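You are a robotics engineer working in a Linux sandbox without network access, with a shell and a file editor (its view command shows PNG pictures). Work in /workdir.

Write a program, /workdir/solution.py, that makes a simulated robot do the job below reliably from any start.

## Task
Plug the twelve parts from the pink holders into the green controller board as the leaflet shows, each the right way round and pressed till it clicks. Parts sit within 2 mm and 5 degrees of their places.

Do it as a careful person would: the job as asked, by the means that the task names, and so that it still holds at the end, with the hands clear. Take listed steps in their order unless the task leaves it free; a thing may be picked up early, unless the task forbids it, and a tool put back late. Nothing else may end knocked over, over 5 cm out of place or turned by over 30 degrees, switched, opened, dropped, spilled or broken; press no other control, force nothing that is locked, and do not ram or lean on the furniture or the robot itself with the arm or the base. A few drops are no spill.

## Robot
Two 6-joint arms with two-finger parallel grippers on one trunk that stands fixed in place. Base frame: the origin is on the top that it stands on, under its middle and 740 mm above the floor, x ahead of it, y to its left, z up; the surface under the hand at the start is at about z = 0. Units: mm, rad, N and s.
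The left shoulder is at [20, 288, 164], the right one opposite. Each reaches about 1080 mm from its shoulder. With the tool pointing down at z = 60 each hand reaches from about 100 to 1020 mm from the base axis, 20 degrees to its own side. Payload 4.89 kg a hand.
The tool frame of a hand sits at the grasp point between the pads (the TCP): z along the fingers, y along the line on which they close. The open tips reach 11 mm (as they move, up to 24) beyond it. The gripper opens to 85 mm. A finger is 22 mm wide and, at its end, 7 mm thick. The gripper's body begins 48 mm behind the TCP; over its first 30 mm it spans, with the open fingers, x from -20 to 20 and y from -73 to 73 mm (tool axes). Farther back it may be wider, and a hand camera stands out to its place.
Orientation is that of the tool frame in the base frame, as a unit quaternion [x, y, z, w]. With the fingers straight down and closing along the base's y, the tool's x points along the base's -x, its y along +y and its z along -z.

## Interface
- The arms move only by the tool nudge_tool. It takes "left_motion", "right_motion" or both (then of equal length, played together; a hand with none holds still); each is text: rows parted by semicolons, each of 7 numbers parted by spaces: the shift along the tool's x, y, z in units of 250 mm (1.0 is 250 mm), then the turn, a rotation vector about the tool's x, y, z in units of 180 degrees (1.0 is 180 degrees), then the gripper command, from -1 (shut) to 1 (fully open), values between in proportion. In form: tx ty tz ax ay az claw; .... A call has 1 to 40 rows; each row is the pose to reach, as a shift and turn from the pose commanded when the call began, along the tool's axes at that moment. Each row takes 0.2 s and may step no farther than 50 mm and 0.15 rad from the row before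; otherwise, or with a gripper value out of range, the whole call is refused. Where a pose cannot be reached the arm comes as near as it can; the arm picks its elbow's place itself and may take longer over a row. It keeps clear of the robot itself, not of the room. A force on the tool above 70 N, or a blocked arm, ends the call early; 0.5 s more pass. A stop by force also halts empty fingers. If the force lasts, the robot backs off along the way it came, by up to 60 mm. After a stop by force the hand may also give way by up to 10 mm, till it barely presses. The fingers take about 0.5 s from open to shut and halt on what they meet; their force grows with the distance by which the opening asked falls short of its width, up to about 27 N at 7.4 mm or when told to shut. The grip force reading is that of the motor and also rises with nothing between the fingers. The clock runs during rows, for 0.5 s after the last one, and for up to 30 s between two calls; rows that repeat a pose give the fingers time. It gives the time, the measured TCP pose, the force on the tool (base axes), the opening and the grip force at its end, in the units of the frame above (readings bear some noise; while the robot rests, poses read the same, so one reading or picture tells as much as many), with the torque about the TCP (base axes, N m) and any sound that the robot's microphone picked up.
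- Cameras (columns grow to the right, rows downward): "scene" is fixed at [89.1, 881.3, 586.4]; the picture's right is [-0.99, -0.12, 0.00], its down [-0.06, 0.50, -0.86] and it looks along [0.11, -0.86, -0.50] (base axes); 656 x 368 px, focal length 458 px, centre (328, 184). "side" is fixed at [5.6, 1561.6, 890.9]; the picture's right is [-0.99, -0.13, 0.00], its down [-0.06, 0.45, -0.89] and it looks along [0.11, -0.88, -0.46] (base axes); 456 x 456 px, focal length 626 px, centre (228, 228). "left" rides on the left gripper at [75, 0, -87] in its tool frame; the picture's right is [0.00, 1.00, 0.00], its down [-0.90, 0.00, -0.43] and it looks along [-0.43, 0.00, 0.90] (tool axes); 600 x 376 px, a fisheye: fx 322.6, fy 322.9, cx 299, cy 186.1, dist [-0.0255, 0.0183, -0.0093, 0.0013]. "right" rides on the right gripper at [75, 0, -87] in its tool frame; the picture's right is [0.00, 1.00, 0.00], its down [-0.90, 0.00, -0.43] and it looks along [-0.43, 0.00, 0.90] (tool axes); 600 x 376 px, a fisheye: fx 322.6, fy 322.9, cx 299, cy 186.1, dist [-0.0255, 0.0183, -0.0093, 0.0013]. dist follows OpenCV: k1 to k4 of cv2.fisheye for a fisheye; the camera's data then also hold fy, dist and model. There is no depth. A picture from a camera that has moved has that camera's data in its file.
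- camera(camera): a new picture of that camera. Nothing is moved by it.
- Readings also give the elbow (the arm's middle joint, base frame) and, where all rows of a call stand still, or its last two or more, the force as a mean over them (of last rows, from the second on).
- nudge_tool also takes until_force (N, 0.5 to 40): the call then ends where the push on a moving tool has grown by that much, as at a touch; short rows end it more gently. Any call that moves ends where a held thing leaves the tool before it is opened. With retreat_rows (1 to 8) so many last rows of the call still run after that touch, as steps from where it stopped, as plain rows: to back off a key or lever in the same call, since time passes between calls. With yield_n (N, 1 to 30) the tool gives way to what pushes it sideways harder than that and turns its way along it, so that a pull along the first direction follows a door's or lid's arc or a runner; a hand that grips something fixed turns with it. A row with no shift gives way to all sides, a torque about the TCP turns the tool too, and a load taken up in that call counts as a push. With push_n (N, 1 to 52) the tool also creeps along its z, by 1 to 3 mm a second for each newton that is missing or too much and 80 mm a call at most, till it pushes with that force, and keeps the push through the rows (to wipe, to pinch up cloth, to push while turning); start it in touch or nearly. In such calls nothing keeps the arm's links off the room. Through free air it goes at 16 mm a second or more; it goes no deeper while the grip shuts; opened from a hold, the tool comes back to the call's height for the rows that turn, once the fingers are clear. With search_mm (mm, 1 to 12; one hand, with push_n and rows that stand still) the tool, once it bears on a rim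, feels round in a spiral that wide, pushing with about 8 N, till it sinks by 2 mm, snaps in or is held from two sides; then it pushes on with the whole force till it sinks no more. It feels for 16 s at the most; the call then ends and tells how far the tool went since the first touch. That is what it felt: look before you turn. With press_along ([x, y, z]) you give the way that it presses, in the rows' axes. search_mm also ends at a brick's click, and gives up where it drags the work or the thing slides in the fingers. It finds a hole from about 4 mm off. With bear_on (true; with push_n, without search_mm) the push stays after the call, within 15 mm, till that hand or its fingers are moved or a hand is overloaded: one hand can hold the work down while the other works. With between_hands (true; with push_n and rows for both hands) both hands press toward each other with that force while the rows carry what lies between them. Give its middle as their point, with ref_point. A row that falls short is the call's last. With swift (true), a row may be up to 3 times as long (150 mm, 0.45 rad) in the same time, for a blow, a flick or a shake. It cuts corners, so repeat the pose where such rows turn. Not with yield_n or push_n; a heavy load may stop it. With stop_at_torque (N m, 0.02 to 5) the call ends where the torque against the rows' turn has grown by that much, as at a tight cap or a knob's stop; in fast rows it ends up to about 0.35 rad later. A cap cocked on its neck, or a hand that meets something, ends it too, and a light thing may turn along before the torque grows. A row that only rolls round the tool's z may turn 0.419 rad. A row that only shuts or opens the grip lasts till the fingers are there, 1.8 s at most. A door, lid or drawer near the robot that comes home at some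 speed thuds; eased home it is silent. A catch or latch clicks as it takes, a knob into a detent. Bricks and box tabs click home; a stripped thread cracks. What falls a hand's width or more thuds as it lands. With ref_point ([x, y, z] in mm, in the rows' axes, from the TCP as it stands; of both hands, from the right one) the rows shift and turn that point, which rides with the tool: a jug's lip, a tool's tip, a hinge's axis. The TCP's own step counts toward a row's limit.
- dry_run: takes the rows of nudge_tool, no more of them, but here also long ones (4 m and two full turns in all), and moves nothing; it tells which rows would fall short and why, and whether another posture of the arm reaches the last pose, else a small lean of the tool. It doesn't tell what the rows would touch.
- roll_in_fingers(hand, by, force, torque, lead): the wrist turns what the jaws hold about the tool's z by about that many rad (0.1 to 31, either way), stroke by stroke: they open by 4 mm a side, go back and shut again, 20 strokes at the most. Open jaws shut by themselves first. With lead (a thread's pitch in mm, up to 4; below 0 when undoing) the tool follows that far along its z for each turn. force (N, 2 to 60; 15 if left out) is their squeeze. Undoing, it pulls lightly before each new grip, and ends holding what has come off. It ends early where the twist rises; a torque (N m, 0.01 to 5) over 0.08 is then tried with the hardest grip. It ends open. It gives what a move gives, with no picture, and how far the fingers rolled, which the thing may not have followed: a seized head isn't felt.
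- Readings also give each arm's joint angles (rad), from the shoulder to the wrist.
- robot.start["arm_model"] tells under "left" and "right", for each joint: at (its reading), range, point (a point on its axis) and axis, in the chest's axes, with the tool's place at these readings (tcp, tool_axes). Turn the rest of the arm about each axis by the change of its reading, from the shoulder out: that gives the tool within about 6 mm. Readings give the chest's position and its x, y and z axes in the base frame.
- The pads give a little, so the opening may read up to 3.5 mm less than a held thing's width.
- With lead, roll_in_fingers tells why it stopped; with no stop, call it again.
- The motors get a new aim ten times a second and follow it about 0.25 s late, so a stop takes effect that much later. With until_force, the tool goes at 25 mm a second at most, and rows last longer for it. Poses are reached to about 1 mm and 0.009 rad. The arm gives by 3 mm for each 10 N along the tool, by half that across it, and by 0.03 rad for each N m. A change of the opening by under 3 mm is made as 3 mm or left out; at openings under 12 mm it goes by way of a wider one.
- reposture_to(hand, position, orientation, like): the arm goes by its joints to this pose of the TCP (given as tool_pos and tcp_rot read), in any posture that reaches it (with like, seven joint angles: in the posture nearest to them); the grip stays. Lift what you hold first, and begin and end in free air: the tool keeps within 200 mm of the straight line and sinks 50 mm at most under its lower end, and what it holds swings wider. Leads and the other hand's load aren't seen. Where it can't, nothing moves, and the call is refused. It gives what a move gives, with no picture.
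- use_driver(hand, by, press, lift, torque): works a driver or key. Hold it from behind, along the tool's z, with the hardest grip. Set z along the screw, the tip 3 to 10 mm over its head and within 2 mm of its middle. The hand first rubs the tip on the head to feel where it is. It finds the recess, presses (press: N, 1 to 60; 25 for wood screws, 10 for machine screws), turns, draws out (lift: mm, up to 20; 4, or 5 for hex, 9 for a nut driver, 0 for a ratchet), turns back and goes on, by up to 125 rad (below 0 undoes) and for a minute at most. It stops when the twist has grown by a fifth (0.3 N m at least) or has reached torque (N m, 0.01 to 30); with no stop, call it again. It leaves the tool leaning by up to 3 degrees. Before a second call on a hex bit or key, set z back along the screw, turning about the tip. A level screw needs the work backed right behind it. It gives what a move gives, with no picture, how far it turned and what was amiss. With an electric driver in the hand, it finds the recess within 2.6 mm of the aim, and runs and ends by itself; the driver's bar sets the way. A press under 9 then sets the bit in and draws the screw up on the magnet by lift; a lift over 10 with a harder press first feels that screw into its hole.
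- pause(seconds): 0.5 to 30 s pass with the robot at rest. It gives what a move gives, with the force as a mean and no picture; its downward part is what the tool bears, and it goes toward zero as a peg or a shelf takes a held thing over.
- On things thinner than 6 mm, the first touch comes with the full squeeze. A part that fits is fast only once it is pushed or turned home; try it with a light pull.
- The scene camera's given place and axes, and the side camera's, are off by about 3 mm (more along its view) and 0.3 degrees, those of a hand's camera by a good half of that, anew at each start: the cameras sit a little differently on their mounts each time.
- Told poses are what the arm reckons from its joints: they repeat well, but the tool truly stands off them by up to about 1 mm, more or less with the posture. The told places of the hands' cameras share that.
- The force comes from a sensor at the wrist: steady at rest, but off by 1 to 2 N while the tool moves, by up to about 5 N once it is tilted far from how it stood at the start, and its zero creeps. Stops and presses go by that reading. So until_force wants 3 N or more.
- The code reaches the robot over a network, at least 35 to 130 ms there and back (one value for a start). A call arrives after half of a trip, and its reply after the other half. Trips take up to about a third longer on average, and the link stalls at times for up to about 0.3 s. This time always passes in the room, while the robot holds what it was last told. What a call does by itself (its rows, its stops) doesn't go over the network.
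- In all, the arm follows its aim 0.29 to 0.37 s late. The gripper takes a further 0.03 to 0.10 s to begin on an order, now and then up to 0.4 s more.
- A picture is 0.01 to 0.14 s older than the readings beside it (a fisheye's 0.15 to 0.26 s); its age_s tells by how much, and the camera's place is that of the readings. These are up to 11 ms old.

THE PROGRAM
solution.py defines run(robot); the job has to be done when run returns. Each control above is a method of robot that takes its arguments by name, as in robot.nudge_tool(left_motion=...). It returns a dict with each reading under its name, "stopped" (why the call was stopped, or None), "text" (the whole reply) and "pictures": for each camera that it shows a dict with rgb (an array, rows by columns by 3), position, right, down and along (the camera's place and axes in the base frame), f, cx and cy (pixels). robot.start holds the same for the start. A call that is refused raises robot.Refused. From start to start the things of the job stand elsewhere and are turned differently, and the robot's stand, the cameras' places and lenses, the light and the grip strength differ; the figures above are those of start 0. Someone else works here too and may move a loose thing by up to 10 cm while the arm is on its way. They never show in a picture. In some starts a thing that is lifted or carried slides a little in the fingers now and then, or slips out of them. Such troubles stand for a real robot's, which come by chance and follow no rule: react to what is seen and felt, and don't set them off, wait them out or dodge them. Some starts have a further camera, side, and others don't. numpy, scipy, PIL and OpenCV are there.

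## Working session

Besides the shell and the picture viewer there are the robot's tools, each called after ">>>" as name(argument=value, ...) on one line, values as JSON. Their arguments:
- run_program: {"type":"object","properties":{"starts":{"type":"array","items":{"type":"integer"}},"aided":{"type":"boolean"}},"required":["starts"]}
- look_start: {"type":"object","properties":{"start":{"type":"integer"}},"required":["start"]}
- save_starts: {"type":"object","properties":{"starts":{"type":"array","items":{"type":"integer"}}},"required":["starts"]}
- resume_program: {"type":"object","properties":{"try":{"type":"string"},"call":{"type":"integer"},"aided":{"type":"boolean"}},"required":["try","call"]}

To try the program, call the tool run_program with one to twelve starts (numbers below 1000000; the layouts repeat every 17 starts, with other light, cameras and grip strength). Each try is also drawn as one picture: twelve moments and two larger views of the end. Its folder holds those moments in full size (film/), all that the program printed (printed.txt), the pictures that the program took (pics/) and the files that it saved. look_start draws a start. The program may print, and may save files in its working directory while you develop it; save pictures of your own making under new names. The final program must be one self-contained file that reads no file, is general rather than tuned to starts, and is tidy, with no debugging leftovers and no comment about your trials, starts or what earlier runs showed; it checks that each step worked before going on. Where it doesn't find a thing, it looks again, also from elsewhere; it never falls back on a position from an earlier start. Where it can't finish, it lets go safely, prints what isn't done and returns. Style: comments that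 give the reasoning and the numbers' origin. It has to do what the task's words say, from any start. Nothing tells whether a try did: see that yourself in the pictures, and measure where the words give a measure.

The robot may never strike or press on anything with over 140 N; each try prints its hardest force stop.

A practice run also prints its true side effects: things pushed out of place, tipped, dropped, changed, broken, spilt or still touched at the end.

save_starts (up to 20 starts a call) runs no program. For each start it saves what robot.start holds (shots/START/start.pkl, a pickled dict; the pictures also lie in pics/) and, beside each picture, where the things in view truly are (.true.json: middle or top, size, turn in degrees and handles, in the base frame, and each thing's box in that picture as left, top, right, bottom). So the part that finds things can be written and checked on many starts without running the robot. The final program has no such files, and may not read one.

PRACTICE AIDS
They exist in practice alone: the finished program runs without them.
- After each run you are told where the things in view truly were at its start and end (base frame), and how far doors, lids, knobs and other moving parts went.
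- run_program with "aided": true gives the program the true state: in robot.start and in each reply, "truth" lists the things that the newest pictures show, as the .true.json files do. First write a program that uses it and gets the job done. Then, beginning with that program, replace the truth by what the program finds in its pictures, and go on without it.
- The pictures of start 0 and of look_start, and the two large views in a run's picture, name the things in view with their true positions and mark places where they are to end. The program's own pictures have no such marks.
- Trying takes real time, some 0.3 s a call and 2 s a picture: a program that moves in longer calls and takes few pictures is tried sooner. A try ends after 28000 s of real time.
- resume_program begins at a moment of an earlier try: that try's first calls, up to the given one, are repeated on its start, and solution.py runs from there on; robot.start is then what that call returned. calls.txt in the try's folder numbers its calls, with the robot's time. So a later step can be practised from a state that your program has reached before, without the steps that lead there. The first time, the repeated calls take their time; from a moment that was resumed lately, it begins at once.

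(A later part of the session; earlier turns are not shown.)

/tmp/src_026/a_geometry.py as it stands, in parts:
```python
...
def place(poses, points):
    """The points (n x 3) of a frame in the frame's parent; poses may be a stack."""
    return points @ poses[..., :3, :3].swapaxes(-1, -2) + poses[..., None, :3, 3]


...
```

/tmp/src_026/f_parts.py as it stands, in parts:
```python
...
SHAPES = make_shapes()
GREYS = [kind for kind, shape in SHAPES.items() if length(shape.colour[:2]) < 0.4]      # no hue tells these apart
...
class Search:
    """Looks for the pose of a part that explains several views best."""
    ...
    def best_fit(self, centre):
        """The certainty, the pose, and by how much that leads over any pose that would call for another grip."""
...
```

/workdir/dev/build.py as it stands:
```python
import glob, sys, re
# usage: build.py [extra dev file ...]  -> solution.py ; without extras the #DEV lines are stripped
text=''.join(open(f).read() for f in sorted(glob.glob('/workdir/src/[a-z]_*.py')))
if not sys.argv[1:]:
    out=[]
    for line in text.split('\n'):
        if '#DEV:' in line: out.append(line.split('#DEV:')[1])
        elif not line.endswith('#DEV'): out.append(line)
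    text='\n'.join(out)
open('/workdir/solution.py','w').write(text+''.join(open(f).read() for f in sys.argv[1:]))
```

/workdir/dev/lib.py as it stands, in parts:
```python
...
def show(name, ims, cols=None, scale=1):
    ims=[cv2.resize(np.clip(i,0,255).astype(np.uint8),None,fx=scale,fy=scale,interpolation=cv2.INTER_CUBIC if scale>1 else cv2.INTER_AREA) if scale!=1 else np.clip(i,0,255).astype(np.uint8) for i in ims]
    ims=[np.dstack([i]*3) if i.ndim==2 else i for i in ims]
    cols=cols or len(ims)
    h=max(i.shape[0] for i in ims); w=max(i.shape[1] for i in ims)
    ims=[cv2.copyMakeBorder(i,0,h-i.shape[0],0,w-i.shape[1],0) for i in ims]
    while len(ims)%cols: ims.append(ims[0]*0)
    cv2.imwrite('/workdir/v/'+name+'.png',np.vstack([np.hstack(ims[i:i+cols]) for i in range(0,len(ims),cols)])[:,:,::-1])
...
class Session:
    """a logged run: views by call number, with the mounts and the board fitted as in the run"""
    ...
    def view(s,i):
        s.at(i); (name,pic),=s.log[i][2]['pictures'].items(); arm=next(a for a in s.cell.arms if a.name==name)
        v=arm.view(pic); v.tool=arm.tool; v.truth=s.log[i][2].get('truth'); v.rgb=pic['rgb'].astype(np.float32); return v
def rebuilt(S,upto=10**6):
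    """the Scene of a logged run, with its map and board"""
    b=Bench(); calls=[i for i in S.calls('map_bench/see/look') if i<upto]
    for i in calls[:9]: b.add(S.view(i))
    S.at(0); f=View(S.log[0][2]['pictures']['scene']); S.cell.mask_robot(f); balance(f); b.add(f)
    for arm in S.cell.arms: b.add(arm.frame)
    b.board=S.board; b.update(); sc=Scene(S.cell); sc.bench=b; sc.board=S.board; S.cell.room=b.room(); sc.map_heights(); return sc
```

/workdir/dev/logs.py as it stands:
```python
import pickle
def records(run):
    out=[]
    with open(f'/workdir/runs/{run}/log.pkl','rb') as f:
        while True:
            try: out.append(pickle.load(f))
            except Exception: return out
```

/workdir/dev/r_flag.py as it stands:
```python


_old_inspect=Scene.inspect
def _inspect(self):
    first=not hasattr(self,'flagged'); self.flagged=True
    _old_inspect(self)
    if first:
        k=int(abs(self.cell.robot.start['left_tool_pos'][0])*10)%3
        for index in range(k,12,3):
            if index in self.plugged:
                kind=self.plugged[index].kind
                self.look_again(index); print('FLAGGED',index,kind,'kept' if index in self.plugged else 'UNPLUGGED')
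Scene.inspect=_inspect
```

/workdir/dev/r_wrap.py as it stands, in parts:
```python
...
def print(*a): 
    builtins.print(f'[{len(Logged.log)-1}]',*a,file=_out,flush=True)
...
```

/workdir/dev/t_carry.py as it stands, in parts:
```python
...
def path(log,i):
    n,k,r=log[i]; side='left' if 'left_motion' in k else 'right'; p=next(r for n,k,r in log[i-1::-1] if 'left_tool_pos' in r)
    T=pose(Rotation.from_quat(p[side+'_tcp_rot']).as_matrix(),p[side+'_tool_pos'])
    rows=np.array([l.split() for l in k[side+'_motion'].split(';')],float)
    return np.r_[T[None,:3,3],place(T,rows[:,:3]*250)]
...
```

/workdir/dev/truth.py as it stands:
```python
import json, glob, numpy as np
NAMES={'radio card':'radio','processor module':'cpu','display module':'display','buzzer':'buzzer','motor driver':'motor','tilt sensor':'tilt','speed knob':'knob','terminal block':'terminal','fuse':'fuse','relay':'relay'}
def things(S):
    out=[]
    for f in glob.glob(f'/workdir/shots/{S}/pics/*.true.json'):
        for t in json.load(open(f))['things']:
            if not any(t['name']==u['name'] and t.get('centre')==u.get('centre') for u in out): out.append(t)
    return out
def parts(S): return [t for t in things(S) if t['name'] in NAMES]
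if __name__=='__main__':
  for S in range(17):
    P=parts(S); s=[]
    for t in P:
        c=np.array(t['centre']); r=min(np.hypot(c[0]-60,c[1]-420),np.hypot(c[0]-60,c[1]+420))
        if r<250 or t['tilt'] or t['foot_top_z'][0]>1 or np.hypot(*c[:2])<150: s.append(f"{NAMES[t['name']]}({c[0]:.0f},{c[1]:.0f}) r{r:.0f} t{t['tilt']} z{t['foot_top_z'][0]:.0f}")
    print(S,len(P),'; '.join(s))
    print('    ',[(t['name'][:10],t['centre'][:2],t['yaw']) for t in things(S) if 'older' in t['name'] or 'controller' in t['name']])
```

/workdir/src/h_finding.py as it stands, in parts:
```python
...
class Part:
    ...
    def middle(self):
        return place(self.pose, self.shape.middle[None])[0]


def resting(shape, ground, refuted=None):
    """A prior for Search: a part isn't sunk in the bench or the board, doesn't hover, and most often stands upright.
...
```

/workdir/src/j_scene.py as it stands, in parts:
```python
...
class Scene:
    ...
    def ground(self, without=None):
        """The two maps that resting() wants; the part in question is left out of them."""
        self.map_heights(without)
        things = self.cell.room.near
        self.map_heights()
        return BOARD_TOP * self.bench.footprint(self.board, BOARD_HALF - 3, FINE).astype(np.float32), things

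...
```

```bash
cd /workdir && cat > dev/t_ghost.py <<'EOF'
exec(open('/workdir/dev/lib.py').read())
S=Session('033_start314'); sc=rebuilt(S,50)
for calls,mid in (((54,56),(316.7,-130.9,11.8)),((54,56,58,61),(316.7,-130.9,11.8)),((67,69),(313.6,-129.9,13.1)),((63,65),(360,-13,12))):
    views=[S.view(i) for i in calls]; g=sc.ground()
    for kind in GREYS:
        s=Search(SHAPES[kind],views,np.array(mid),resting(SHAPES[kind],g,None))
        c,where,lead=s.best_fit(np.array(mid))
        print(calls,kind,place(where,SHAPES[kind].middle[None])[0].round(1),f'z {where[2,2]:.2f} c {c:.2f} lead {lead:.2f}')
views=[S.view(i) for i in (41,44,46)]
show('ghost',[S.view(i).rgb for i in (41,54,56,65)],2)
EOF
python dev/t_ghost.py; head -4 runs/033_start314/out.txt; python - <<'EOF'
import sys; sys.path.insert(0,'/workdir/dev')
from logs import records
import os; os.chdir('/workdir')
L=records('033_start314'); print([ (t['name'],t['centre']) for t in L[0][2].get('truth',[])])
EOF
```

```text
(54, 56) radio [ 316.4 -123.7   21.5] z 1.00 c 0.07 lead 0.08
(54, 56) display [ 315.7 -134.5   24.2] z 0.01 c 0.00 lead 0.00
(54, 56) buzzer [ 315.1 -127.9   27.7] z -1.00 c 0.00 lead 0.06
(54, 56) knob [ 316.  -127.4   15.9] z -0.50 c 0.28 lead 0.03
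(54, 56, 58, 61) radio [ 315.8 -123.7   22.5] z 1.00 c 0.04 lead 0.05
(54, 56, 58, 61) display [ 314.2 -123.4   26.7] z -0.03 c 0.00 lead 0.05
(54, 56, 58, 61) buzzer [ 314.3 -127.4   23.6] z -1.00 c 0.00 lead 0.03
(54, 56, 58, 61) knob [ 316.3 -127.5   16.2] z -0.69 c 0.27 lead 0.02
(67, 69) radio [ 314.3 -131.    19.5] z 1.00 c 0.05 lead 0.01
(67, 69) display [ 320.1 -128.1   32. ] z -0.55 c 0.00 lead 0.06
(67, 69) buzzer [ 313.4 -127.8   17.5] z -0.99 c 0.00 lead 0.16
(67, 69) knob [ 313.7 -127.2   20.5] z 0.99 c 0.22 lead 0.00
(63, 65) radio [358.5 -12.2  17.5] z 0.76 c 0.11 lead 0.02
(63, 65) display [363.8 -14.1  19.7] z 0.11 c 0.04 lead 0.02
(63, 65) buzzer [366.7 -13.8  10.4] z -0.97 c 0.18 lead 0.05
(63, 65) knob [366.2 -13.1   8.6] z 1.00 c 0.61 lead 0.18
[37] board 0.44 [260.92 -40.56  -0.03] 6 [-0.43  0.71 -0.27 -0.   -0.    0.  ] [-0.75  1.03  3.08 -0.    0.   -0.  ]
[37]    found relay [ 318. -439.   17.] 0.48 tilt [ 56. 210.   8.] 0.48 display [ 378. -348.   13.] 0.45 cpu [168. 343.   8.] 0.39 motor [ 244. -232.   22.] 0.36 knob [366. -13.   8.] 0.35 fuse [133. -39.  13.] 0.35 buzzer [ 144. -122.   13.] 0.34 terminal [122. 103.  12.] 0.32 terminal [ 321. -203.    8.] 0.32 motor [ 48. 114.  14.] 0.26 radio [ 430. -221.   10.] 0.26 in 14
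[37] ('radio', -87, 53) 79.1
[41]    examine radio n2 [ 426.7 -241.1    9.3] yaw 3 z 0.46 c 0.15 lead 0.05
[]
```

View /workdir/v/ghost.png

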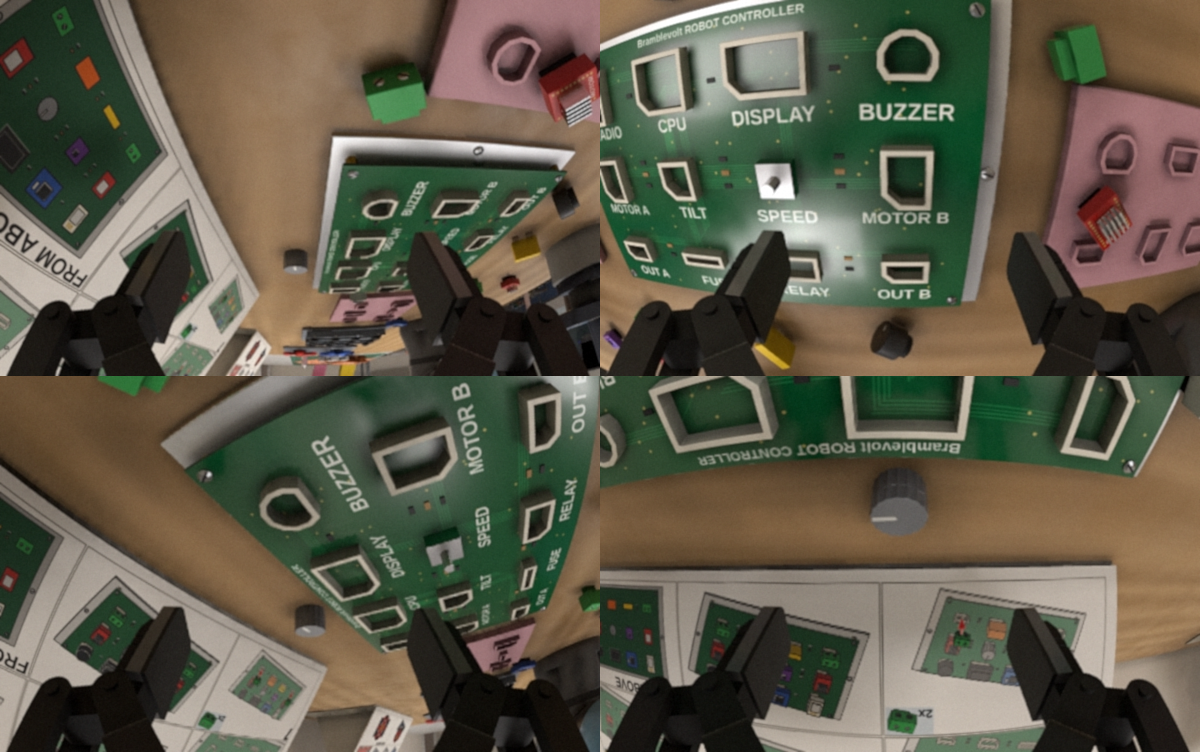

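```bash
cd /workdir && grep -nE "radio" runs/033_start314/out.txt | tail -20; ls runs/033_start314 runs/033* | head -40; cat src/h_finding.py
```

```text
50:[125]    RENAMED radio knob
53:[135]    examine radio n2 [358.6 -13.1  18.8] yaw -94 z 0.84 c 0.11 lead 0.03
55:[135]    RENAMED radio knob
56:[135] TROUBLE no radio to be seen
319:[759] ('radio', -87, 53) 1832.1
320:[763]    examine radio n2 [ 316.1 -123.5   13. ] yaw -2 z 0.89 c 0.06 lead 0.05
321:[772]    found radio [ 273. -165.   11.] 0.19 in 3
322:[776]    examine radio n2 [ 283.5 -164.7   11. ] yaw -53 z 0.12 c 0.20 lead 0.04
323:[778]    examine radio n3 [ 281.7 -164.4   12.8] yaw -91 z 0.12 c 0.15 lead 0.06
324:[781]    examine radio n4 [ 287.2 -170.8   16.6] yaw 90 z 0.76 c 0.10 lead 0.05
325:[781]    found radio [ 329. -165.   11.] 0.18 in 3
326:[785]    examine radio n2 [ 312.6 -167.3   11.4] yaw 161 z -0.06 c 0.19 lead 0.02
327:[788]    examine radio n3 [ 300.9 -166.1   23. ] yaw 97 z -0.16 c 0.09 lead 0.05
328:[788]    found radio [ 329. -165.   11.] 0.18 in 3
329:[792]    examine radio n2 [ 316.6 -164.5    9.5] yaw -120 z 0.18 c 0.22 lead 0.02
330:[794]    examine radio n3 [ 313.8 -163.9   10.7] yaw -67 z 0.19 c 0.13 lead 0.01
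331:[812]    found radio [290.  99.  16.] 0.25 in 8
332:[816]    examine radio n2 [289.2  96.5  12.9] yaw 3 z 0.86 c 0.33 lead 0.02
333:[818]    examine radio n3 [289.   97.9  12.8] yaw -172 z 0.97 c 0.36 lead 0.13
383:[946]    inspect radio n2 0.72 [-0.1   0.22 -0.73  0.    0.   -0.07]
runs/033_start300:
calls.txt
film
film.png
log.pkl
out.txt
pics
printed.txt
solution.py

runs/033_start301:
calls.txt
film
film.png
log.pkl
out.txt
pics
printed.txt
solution.py

runs/033_start303:
calls.txt
film
film.png
log.pkl
out.txt
pics
printed.txt
solution.py

runs/033_start307:
calls.txt
film
film.png
log.pkl
out.txt
pics
printed.txt
solution.py



# ---------------------------------------------------------------- finding the parts

SPOTS = Grid(3.0)
COUNTS = {kind: [socket[0] for socket in SOCKETS].count(kind) for kind in SHAPES}


class Part:
    def __init__(self, kind, where, certainty):
        self.kind, self.pose, self.certainty = kind, where, certainty
        self.examined = False      # seen from close by, and not touched since
        self.pressed = False       # pressed in its socket in vain
        self.refuted = None        # its pose as believed, if by that belief it hasn't gone into its socket
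        self.cornered = False      # lying where the fingers have found no way to it
        self.failed = []           # tool poses with which it couldn't be gripped

    @property
    def shape(self):
        return SHAPES[self.kind]

    @property
    def middle(self):
        return place(self.pose, self.shape.middle[None])[0]


def resting(shape, ground, refuted=None):
    """A prior for Search: a part isn't sunk in the bench or the board, doesn't hover, and most often stands upright.

    ground: maps of the least and of the greatest height that it may rest on.
    """
    def prior(poses):
        points = place(poses, shape.edge_points[:60])
        over_floor, over_things = ((points[..., 2] - heights[FINE.index(points)]).min(-1) for heights in ground)
        sunk, hovering = -1.5 - over_floor, over_things - 2
        # The map of the ground may be out of date, so that hovering costs no more than a weak clue is worth.
        score = 0.01 * poses[:, 2, 2] - 0.02 * sunk.clip(0) - 0.02 * hovering.clip(0, 3) - 0.002 * hovering.clip(0)
        # A plug that hasn't gone in was either ill aimed or the wrong way round; that decides a close call.
        return score if refuted is None else score - 0.1 * (length(offset(refuted, poses)[:, 3:]) < 0.6)

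    return prior


def colour_patches(views, kinds, allowed):
    """For each kind, the middles of the patches of its colour, the likeliest first."""
    points = SPOTS.points(14)
    # What no picture shows counts as of every colour, so that the rim of the unseen doesn't stand out.
    shares, seen = np.full((len(kinds),) + SPOTS.shape, 0.01), np.full(SPOTS.shape, 0.01)
    for view in views:
        steep = unit(view.eye - points)[..., 2]
        near = steep > 0.45
        pixels = view.project(points[near])
        weight = view.shows(pixels) * (400 * steep[near] / length(view.eye - points[near])) ** 4
        colours = sample(view.colours, pixels)
        seen[near] += weight
        for share, kind in zip(shares, kinds):
            share[near] += weight * likeness(colours, SHAPES[kind].colour).clip(0)
    patches = {}
    for share, kind in zip(shares / seen, kinds):
        # A patch of a part's size stands out from what is round it; the board and its plate don't.
        peaks = cv2.GaussianBlur(share, (0, 0), 2) - 0.8 * cv2.GaussianBlur(share, (0, 0), 7)
        found = (peaks == cv2.dilate(peaks, disc(7))) & (peaks > 0.08) & allowed & (seen > 0.05)
        patches[kind] = points[found][np.argsort(-peaks[found])]
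    return patches


def best_views(views, centre, count):
    """The nearest views that show most of a part at the centre."""
    around = centre + box((-12, -12, 0), (12, 12, 8))
    showing = [view for view in views if view.shows(view.project(around)).mean() > 0.7 and unit(view.eye - centre)[2] > 0.4]
    return sorted(showing, key=lambda view: length(view.eye - centre))[:count]


def find_parts(views, wanted, allowed, ground, taken):
    """Up to wanted[kind] parts of each kind, where `allowed` and not at the points taken[kind]."""
    def is_free(kind, point):
        return all(length((point - other)[:2]) > 14 for other in taken[kind] + [part.middle for part in found])

    guesses, found = [], []
    for kind, centres in colour_patches(views, list(wanted), allowed).items():
        for centre in [centre for centre in centres if is_free(kind, centre)][:wanted[kind] + 6]:
            if best_views(views, centre, 1):
                search = Search(SHAPES[kind], best_views(views, centre, 3), centre, resting(SHAPES[kind], ground))
                where = search.improve(search.roughly(centre), search.FINE)[0]
                guesses.append(Part(kind, where, search.certainty(where)))
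    # Greys and blacks look alike, so each place goes to the kind that is surest of it.
    for part in sorted(guesses, key=lambda part: -part.certainty):
        if (part.certainty > 0.1 and is_free(part.kind, part.middle)
                and [other.kind for other in found].count(part.kind) < wanted[part.kind]):
            found.append(part)
    return found
```

```bash
cd /workdir && python dev/build.py dev/r_wrap.py dev/r_flag.py
```

```text
(no output)
```

>>> run_program(starts=[314,303,433,435,437,439,441,443])

```text
start 314: the program ran to its end; ended at 1124 s after 465 calls; force stops 0; side effects: none; picture: runs/034_start314/film.png
truly, at the start (base frame, mm): radio card middle [289.0, 99.0, 12.0], turned -171.0 degrees; processor module middle [168.0, 342.0, 8.0], turned -37.0 degrees; display module middle [378.0, -346.0, 10.0], turned -60.0 degrees; buzzer middle [144.0, -120.0, 12.0], turned -34.0 degrees; motor driver middle [47.0, 114.0, 12.0], turned 62.0 degrees; tilt sensor middle [57.0, 210.0, 8.0], turned 26.0 degrees; speed knob middle [365.0, -13.0, 9.0], turned -176.0 degrees; motor driver middle [243.0, -231.0, 22.0], turned -43.0 degrees; terminal block middle [123.0, 102.0, 11.0], turned 152.0 degrees; fuse middle [134.0, -38.0, 13.0], turned -149.0 degrees; relay middle [319.0, -437.0, 14.0], turned 51.0 degrees; terminal block middle [321.0, -203.0, 8.0], turned 23.0 degrees; controller leaflet middle [517.0, -86.0, 133.0], turned -88.0 degrees; roller middle [328.0, 430.0, 22.0], turned 0.0 degrees; module holder middle [245.0, -290.0, 8.0], turned -90.0 degrees
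truly, at the end (base frame, mm): radio card middle [313.0, 47.0, 23.0], turned -90.0 degrees; processor module middle [313.0, -11.0, 22.0], turned -90.0 degrees; display module middle [313.0, -69.0, 24.0], turned -90.0 degrees; buzzer middle [313.0, -127.0, 24.0], turned -91.0 degrees; motor driver middle [263.0, 47.0, 26.0], turned -90.0 degrees; tilt sensor middle [263.0, -11.0, 22.0], turned -91.0 degrees; speed knob middle [263.0, -69.0, 29.0], turned -90.0 degrees; motor driver middle [263.0, -127.0, 26.0], turned -89.0 degrees; terminal block middle [213.0, 47.0, 24.0], turned -90.0 degrees; fuse middle [213.0, -11.0, 27.0], turned -89.0 degrees; relay middle [213.0, -69.0, 28.0], turned -90.0 degrees; terminal block middle [213.0, -127.0, 24.0], turned -90.0 degrees

start 303: the program ran to its end; ended at 1630 s after 717 calls; force stops 0; side effects: none; picture: runs/034_start303/film.png
truly, at the start (base frame, mm): radio card middle [214.0, -68.0, 10.0], turned 0.0 degrees; processor module middle [74.0, 231.0, 8.0], turned 164.0 degrees; display module middle [123.0, -131.0, 10.0], turned 27.0 degrees; buzzer middle [195.0, -284.0, 10.0], turned -117.0 degrees; motor driver middle [335.0, -233.0, 15.0], turned 146.0 degrees; tilt sensor middle [417.0, 72.0, 8.0], turned 37.0 degrees; speed knob middle [241.0, -374.0, 19.0], turned 13.0 degrees; motor driver middle [231.0, -484.0, 12.0], turned 121.0 degrees; terminal block middle [436.0, -17.0, 11.0], turned 174.0 degrees; fuse middle [389.0, 237.0, 13.0], turned -125.0 degrees; relay middle [392.0, -322.0, 14.0], turned -78.0 degrees; terminal block middle [163.0, 48.0, 11.0], turned -1.0 degrees; controller leaflet middle [570.0, -167.0, 133.0], turned -89.0 degrees; module holder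 middle [295.0, 160.0, 8.0], turned -90.0 degrees; module holder middle [295.0, -340.0, 8.0], turned -90.0 degrees
truly, at the end (base frame, mm): radio card middle [363.0, -3.0, 23.0], turned -90.0 degrees; processor module middle [363.0, -61.0, 22.0], turned -89.0 degrees; display module middle [363.0, -119.0, 24.0], turned -90.0 degrees; buzzer middle [363.0, -177.0, 24.0], turned -92.0 degrees; motor driver middle [313.0, -3.0, 26.0], turned -89.0 degrees; tilt sensor middle [313.0, -61.0, 22.0], turned -90.0 degrees; speed knob middle [313.0, -119.0, 29.0], turned -91.0 degrees; motor driver middle [313.0, -177.0, 26.0], turned -90.0 degrees; terminal block middle [263.0, -177.0, 24.0], turned -90.0 degrees; fuse middle [263.0, -61.0, 27.0], turned -89.0 degrees; relay middle [263.0, -119.0, 28.0], turned -90.0 degrees; terminal block middle [263.0, -3.0, 24.0], turned -90.0 degrees

start 433: the program ran to its end; ended at 1115 s after 455 calls; force stops 0; side effects: none; picture: runs/034_start433/film.png
truly, at the start (base frame, mm): radio card middle [289.0, 99.0, 12.0], turned -171.0 degrees; processor module middle [168.0, 342.0, 8.0], turned -37.0 degrees; display module middle [378.0, -346.0, 10.0], turned -60.0 degrees; buzzer middle [144.0, -120.0, 12.0], turned -34.0 degrees; motor driver middle [47.0, 114.0, 12.0], turned 62.0 degrees; tilt sensor middle [57.0, 210.0, 8.0], turned 26.0 degrees; speed knob middle [365.0, -13.0, 9.0], turned -176.0 degrees; motor driver middle [243.0, -231.0, 22.0], turned -43.0 degrees; terminal block middle [123.0, 102.0, 11.0], turned 152.0 degrees; fuse middle [134.0, -38.0, 13.0], turned -149.0 degrees; relay middle [319.0, -437.0, 14.0], turned 51.0 degrees; terminal block middle [321.0,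 -203.0, 8.0], turned 23.0 degrees; controller leaflet middle [516.0, -85.0, 133.0], turned -88.0 degrees; module holder middle [245.0, 210.0, 8.0], turned -90.0 degrees; roller middle [328.0, 430.0, 22.0], turned 0.0 degrees; roller middle [282.0, 430.0, 22.0], turned 0.0 degrees
truly, at the end (base frame, mm): radio card middle [313.0, 47.0, 23.0], turned -90.0 degrees; processor module middle [313.0, -11.0, 22.0], turned -89.0 degrees; display module middle [313.0, -69.0, 24.0], turned -90.0 degrees; buzzer middle [313.0, -127.0, 24.0], turned -90.0 degrees; motor driver middle [263.0, 47.0, 26.0], turned -90.0 degrees; tilt sensor middle [263.0, -11.0, 22.0], turned -90.0 degrees; speed knob middle [263.0, -69.0, 29.0], turned -91.0 degrees; motor driver middle [263.0, -127.0, 26.0], turned -90.0 degrees; terminal block middle [213.0, 47.0, 24.0], turned -90.0 degrees; fuse middle [213.0, -11.0, 27.0], turned -90.0 degrees; relay middle [213.0, -69.0, 28.0], turned -90.0 degrees; terminal block middle [213.0, -127.0, 24.0], turned -89.0 degrees

start 435: the program ran to its end; ended at 881 s after 390 calls; force stops 0; side effects: none; picture: runs/034_start435/film.png
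truly, at the start (base frame, mm): radio card middle [368.0, 169.0, 10.0], turned 75.0 degrees; processor module middle [98.0, 96.0, 8.0], turned 150.0 degrees; display module middle [435.0, -242.0, 10.0], turned -58.0 degrees; buzzer middle [185.0, -119.0, 10.0], turned -91.0 degrees; motor driver middle [230.0, 183.0, 22.0], turned -43.0 degrees; tilt sensor middle [163.0, 20.0, 8.0], turned -149.0 degrees; speed knob middle [145.0, -264.0, 9.0], turned -175.0 degrees; motor driver middle [200.0, -276.0, 12.0], turned -166.0 degrees; terminal block middle [164.0, -52.0, 11.0], turned 13.0 degrees; fuse middle [383.0, 307.0, 13.0], turned 173.0 degrees; relay middle [433.0, -148.0, 14.0], turned 36.0 degrees; terminal block middle [195.0, 41.0, 8.0], turned -101.0 degrees; controller leaflet middle [532.0, 118.0, 133.0], turned -96.0 degrees; module holder middle [288.0, 264.0, 8.0], turned -95.0 degrees; roller middle [378.0, 480.0, 22.0], turned 0.0 degrees; roller middle [332.0, 480.0, 22.0], turned 0.0 degrees
truly, at the end (base frame, mm): radio card middle [363.0, 97.0, 23.0], turned -91.0 degrees; processor module middle [363.0, 39.0, 22.0], turned -90.0 degrees; display module middle [363.0, -19.0, 24.0], turned -90.0 degrees; buzzer middle [363.0, -77.0, 24.0], turned -91.0 degrees; motor driver middle [313.0, 97.0, 26.0], turned -90.0 degrees; tilt sensor middle [313.0, 39.0, 22.0], turned -90.0 degrees; speed knob middle [313.0, -19.0, 29.0], turned -88.0 degrees; motor driver middle [313.0, -77.0, 26.0], turned -90.0 degrees; terminal block middle [263.0, -77.0, 24.0], turned -90.0 degrees; fuse middle [263.0, 39.0, 27.0], turned 90.0 degrees; relay middle [263.0, -19.0, 28.0], turned -90.0 degrees; terminal block middle [263.0, 97.0, 24.0], turned -90.0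 degrees

start 437: the program ran to its end; ended at 964 s after 415 calls; force stops 0; side effects: none; picture: runs/034_start437/film.png
truly, at the start (base frame, mm): radio card middle [143.0, 290.0, 10.0], turned -122.0 degrees; processor module middle [392.0, 361.0, 8.0], turned -158.0 degrees; display module middle [179.0, -70.0, 10.0], turned -176.0 degrees; buzzer middle [194.0, -2.0, 12.0], turned -73.0 degrees; motor driver middle [382.0, 195.0, 12.0], turned 3.0 degrees; tilt sensor middle [171.0, 374.0, 8.0], turned 90.0 degrees; speed knob middle [285.0, -201.0, 19.0], turned -175.0 degrees; motor driver middle [428.0, -215.0, 12.0], turned -126.0 degrees; terminal block middle [427.0, 109.0, 11.0], turned 41.0 degrees; fuse middle [201.0, 92.0, 5.0], turned -34.0 degrees; relay middle [275.0, -282.0, 24.0], turned 179.0 degrees; terminal block middle [146.0, -264.0, 11.0], turned 139.0 degrees; controller leaflet middle [586.0, 83.0, 133.0], turned -85.0 degrees; roller middle [378.0, 480.0, 22.0], turned 0.0 degrees; roller middle [332.0, 480.0, 22.0], turned 0.0 degrees; roller middle [378.0, 540.0, 22.0], turned 0.0 degrees
truly, at the end (base frame, mm): radio card middle [363.0, 97.0, 23.0], turned -90.0 degrees; processor module middle [363.0, 39.0, 22.0], turned -90.0 degrees; display module middle [363.0, -19.0, 24.0], turned -90.0 degrees; buzzer middle [363.0, -77.0, 24.0], turned -92.0 degrees; motor driver middle [313.0, 97.0, 26.0], turned -91.0 degrees; tilt sensor middle [313.0, 39.0, 22.0], turned -90.0 degrees; speed knob middle [313.0, -19.0, 29.0], turned -90.0 degrees; motor driver middle [313.0, -77.0, 26.0], turned -90.0 degrees; terminal block middle [263.0, 97.0, 24.0], turned -90.0 degrees; fuse middle [263.0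, 39.0, 27.0], turned 90.0 degrees; relay middle [263.0, -19.0, 28.0], turned -90.0 degrees; terminal block middle [263.0, -77.0, 24.0], turned -90.0 degrees

start 439: the program ran to its end; ended at 1189 s after 523 calls; force stops 0; side effects: none; picture: runs/034_start439/film.png
truly, at the start (base frame, mm): radio card middle [214.0, -68.0, 10.0], turned 0.0 degrees; processor module middle [74.0, 231.0, 8.0], turned 164.0 degrees; display module middle [123.0, -131.0, 10.0], turned 27.0 degrees; buzzer middle [195.0, -284.0, 10.0], turned -117.0 degrees; motor driver middle [335.0, -233.0, 15.0], turned 146.0 degrees; tilt sensor middle [417.0, 72.0, 8.0], turned 37.0 degrees; speed knob middle [241.0, -374.0, 19.0], turned 13.0 degrees; motor driver middle [231.0, -484.0, 12.0], turned 121.0 degrees; terminal block middle [436.0, -17.0, 11.0], turned 174.0 degrees; fuse middle [389.0, 237.0, 13.0], turned -125.0 degrees; relay middle [392.0, -322.0, 14.0], turned -78.0 degrees; terminal block middle [163.0, 48.0, 11.0], turned -1.0 degrees; controller leaflet middle [570.0, -167.0, 133.0], turned -89.0 degrees; module holder middle [295.0, 160.0, 8.0], turned -90.0 degrees; module holder middle [295.0, -340.0, 8.0], turned -90.0 degrees
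truly, at the end (base frame, mm): radio card middle [363.0, -3.0, 23.0], turned -91.0 degrees; processor module middle [363.0, -61.0, 22.0], turned -90.0 degrees; display module middle [363.0, -119.0, 24.0], turned -90.0 degrees; buzzer middle [363.0, -177.0, 24.0], turned -88.0 degrees; motor driver middle [313.0, -3.0, 26.0], turned -90.0 degrees; tilt sensor middle [313.0, -61.0, 22.0], turned -90.0 degrees; speed knob middle [313.0, -119.0, 29.0], turned -91.0 degrees; motor driver middle [313.0, -177.0, 26.0], turned -90.0 degrees; terminal block middle [263.0, -177.0, 24.0], turned -89.0 degrees; fuse middle [263.0, -61.0, 27.0], turned -90.0 degrees; relay middle [263.0, -119.0, 28.0], turned -90.0 degrees; terminal block middle [263.0, -3.0, 24.0], turned -90.0 degrees

start 441: the program ran to its end; ended at 915 s after 396 calls; force stops 0; side effects: none; picture: runs/034_start441/film.png
truly, at the start (base frame, mm): radio card middle [413.0, -63.0, 10.0], turned 69.0 degrees; processor module middle [318.0, 106.0, 12.0], turned 178.0 degrees; display module middle [180.0, -3.0, 10.0], turned -12.0 degrees; buzzer middle [439.0, -277.0, 12.0], turned 109.0 degrees; motor driver middle [169.0, 307.0, 12.0], turned -92.0 degrees; tilt sensor middle [413.0, 220.0, 8.0], turned 23.0 degrees; speed knob middle [427.0, -120.0, 11.0], turned -93.0 degrees; motor driver middle [280.0, -352.0, 22.0], turned -91.0 degrees; terminal block middle [250.0, 131.0, 21.0], turned 32.0 degrees; fuse middle [265.0, 345.0, 13.0], turned 147.0 degrees; relay middle [167.0, -129.0, 14.0], turned 40.0 degrees; terminal block middle [140.0, -190.0, 11.0], turned 94.0 degrees; controller leaflet middle [563.0, -5.0, 133.0], turned -94.0 degrees; module holder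 middle [285.0, -331.0, 8.0], turned -86.0 degrees; module holder middle [301.0, 205.0, 8.0], turned -94.0 degrees
truly, at the end (base frame, mm): radio card middle [363.0, 47.0, 23.0], turned -90.0 degrees; processor module middle [363.0, -11.0, 22.0], turned -89.0 degrees; display module middle [363.0, -69.0, 24.0], turned -89.0 degrees; buzzer middle [363.0, -127.0, 24.0], turned -91.0 degrees; motor driver middle [313.0, 47.0, 26.0], turned -90.0 degrees; tilt sensor middle [313.0, -11.0, 22.0], turned -90.0 degrees; speed knob middle [313.0, -69.0, 29.0], turned -90.0 degrees; motor driver middle [313.0, -127.0, 26.0], turned -90.0 degrees; terminal block middle [263.0, 47.0, 24.0], turned -90.0 degrees; fuse middle [263.0, -11.0, 27.0], turned 90.0 degrees; relay middle [263.0, -69.0, 28.0], turned -90.0 degrees; terminal block middle [263.0, -127.0, 24.0], turned -90.0 degrees

start 443: the program ran to its end; ended at 1044 s after 454 calls; force stops 0; side effects: none; picture: runs/034_start443/film.png
truly, at the start (base frame, mm): radio card middle [260.0, 50.0, 12.0], turned 179.0 degrees; processor module middle [501.0, 150.0, 8.0], turned 115.0 degrees; display module middle [261.0, -235.0, 13.0], turned 151.0 degrees; buzzer middle [145.0, -76.0, 12.0], turned 77.0 degrees; motor driver middle [365.0, 65.0, 12.0], turned 108.0 degrees; tilt sensor middle [111.0, -45.0, 8.0], turned -112.0 degrees; speed knob middle [388.0, -265.0, 9.0], turned 108.0 degrees; motor driver middle [165.0, -144.0, 12.0], turned 129.0 degrees; terminal block middle [145.0, 217.0, 11.0], turned -119.0 degrees; fuse middle [181.0, 311.0, 13.0], turned 46.0 degrees; relay middle [201.0, -394.0, 14.0], turned 179.0 degrees; terminal block middle [299.0, -512.0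, 11.0], turned 84.0 degrees; controller leaflet middle [543.0, -160.0, 133.0], turned -96.0 degrees; roller middle [378.0, 380.0, 22.0], turned 0.0 degrees; omni wheel leaflet middle [604.0, 620.0, 133.0], turned -90.0 degrees; roller middle [378.0, 440.0, 22.0], turned 0.0 degrees
truly, at the end (base frame, mm): radio card middle [363.0, -3.0, 23.0], turned -90.0 degrees; processor module middle [363.0, -61.0, 22.0], turned -90.0 degrees; display module middle [363.0, -119.0, 24.0], turned -90.0 degrees; buzzer middle [363.0, -177.0, 24.0], turned -91.0 degrees; motor driver middle [313.0, -3.0, 26.0], turned -89.0 degrees; tilt sensor middle [313.0, -61.0, 22.0], turned -90.0 degrees; speed knob middle [313.0, -119.0, 29.0], turned -91.0 degrees; motor driver middle [313.0, -177.0, 26.0], turned -90.0 degrees; terminal block middle [263.0, -3.0, 24.0], turned -90.0 degrees; fuse middle [263.0, -61.0, 27.0], turned 91.0 degrees; relay middle [263.0, -119.0, 28.0], turned -89.0 degrees; terminal block middle [263.0, -177.0, 24.0], turned -90.0 degrees
```

```bash
cd /workdir; for r in runs/034_start*; do echo "== $r"; grep -E "TROUBLE|shove|SKEW|RENAMED|see:|real |HEARD|FLAGGED|Not done" $r/out.txt | cut -c1-170; grep -E "^\[[0-9]+\] \('" $r/out.txt | sed -E "s/.*\('([a-z]+)'.*/\1/" | tr '\n' ' '; echo; done
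```

```text
== runs/034_start303
[72] TROUBLE the right hand has lost its load
[166] TROUBLE the left hand has lost its load
[306] TROUBLE the left hand has lost its load
[340] TROUBLE the knob doesn't go in
[458] TROUBLE the right hand has lost its load
[665] TROUBLE the right hand has lost its load
[703] FLAGGED 0 radio kept
[707] FLAGGED 3 buzzer kept
[711] FLAGGED 6 motor kept
[715] FLAGGED 9 relay kept
[717] real 1789 cpu 154 MB 444
radio cpu display buzzer tilt knob motor motor fuse relay terminal terminal 
== runs/034_start314
[249] TROUBLE the left hand has lost its load
[445] FLAGGED 1 cpu kept
[449] FLAGGED 4 tilt kept
[453] FLAGGED 7 motor kept
[463] FLAGGED 10 terminal kept
[465] real 1416 cpu 157 MB 483
radio cpu display buzzer tilt knob motor motor fuse relay terminal terminal 
== runs/034_start433
[441] FLAGGED 0 radio kept
[445] FLAGGED 3 buzzer kept
[449] FLAGGED 6 motor kept
[453] FLAGGED 9 relay kept
[455] real 1442 cpu 163 MB 461
radio cpu display buzzer tilt knob motor motor fuse relay terminal terminal 
== runs/034_start435
[256] TROUBLE the relay has moved
[370] FLAGGED 1 cpu kept
[375] FLAGGED 4 tilt kept
[379] FLAGGED 7 motor kept
[388] FLAGGED 10 terminal kept
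[390] real 1195 cpu 96 MB 431
radio cpu display buzzer tilt knob motor motor fuse relay terminal terminal 
== runs/034_start437
[401] FLAGGED 0 radio kept
[405] FLAGGED 3 buzzer kept
[409] FLAGGED 6 motor kept
[413] FLAGGED 9 relay kept
[415] real 1283 cpu 90 MB 434
radio cpu display buzzer tilt knob motor motor fuse relay terminal terminal 
== runs/034_start439
[73] TROUBLE the fingers stand 0 mm apart, which is not the cpu
[303] TROUBLE the fingers stand 0 mm apart, which is not the motor
[324] TROUBLE the right hand has lost its load
[501] FLAGGED 1 cpu kept
[506] FLAGGED 4 tilt kept
[511] FLAGGED 7 motor kept
[521] FLAGGED 10 terminal kept
[523] real 1460 cpu 110 MB 438
radio cpu display buzzer tilt knob motor motor fuse relay terminal terminal 
== runs/034_start441
[377] FLAGGED 1 cpu kept
[381] FLAGGED 4 tilt kept
[385] FLAGGED 7 motor kept
[394] FLAGGED 10 terminal kept
[396] real 1175 cpu 91 MB 444
radio cpu display buzzer tilt knob motor motor fuse relay terminal terminal 
== runs/034_start443
[178] TROUBLE the left hand has lost its load
[438] FLAGGED 0 radio kept
[443] FLAGGED 3 buzzer kept
[447] FLAGGED 6 motor kept
[451] FLAGGED 9 relay kept
[454] real 1311 cpu 96 MB 430
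radio cpu display buzzer tilt knob motor motor fuse relay terminal terminal 
```

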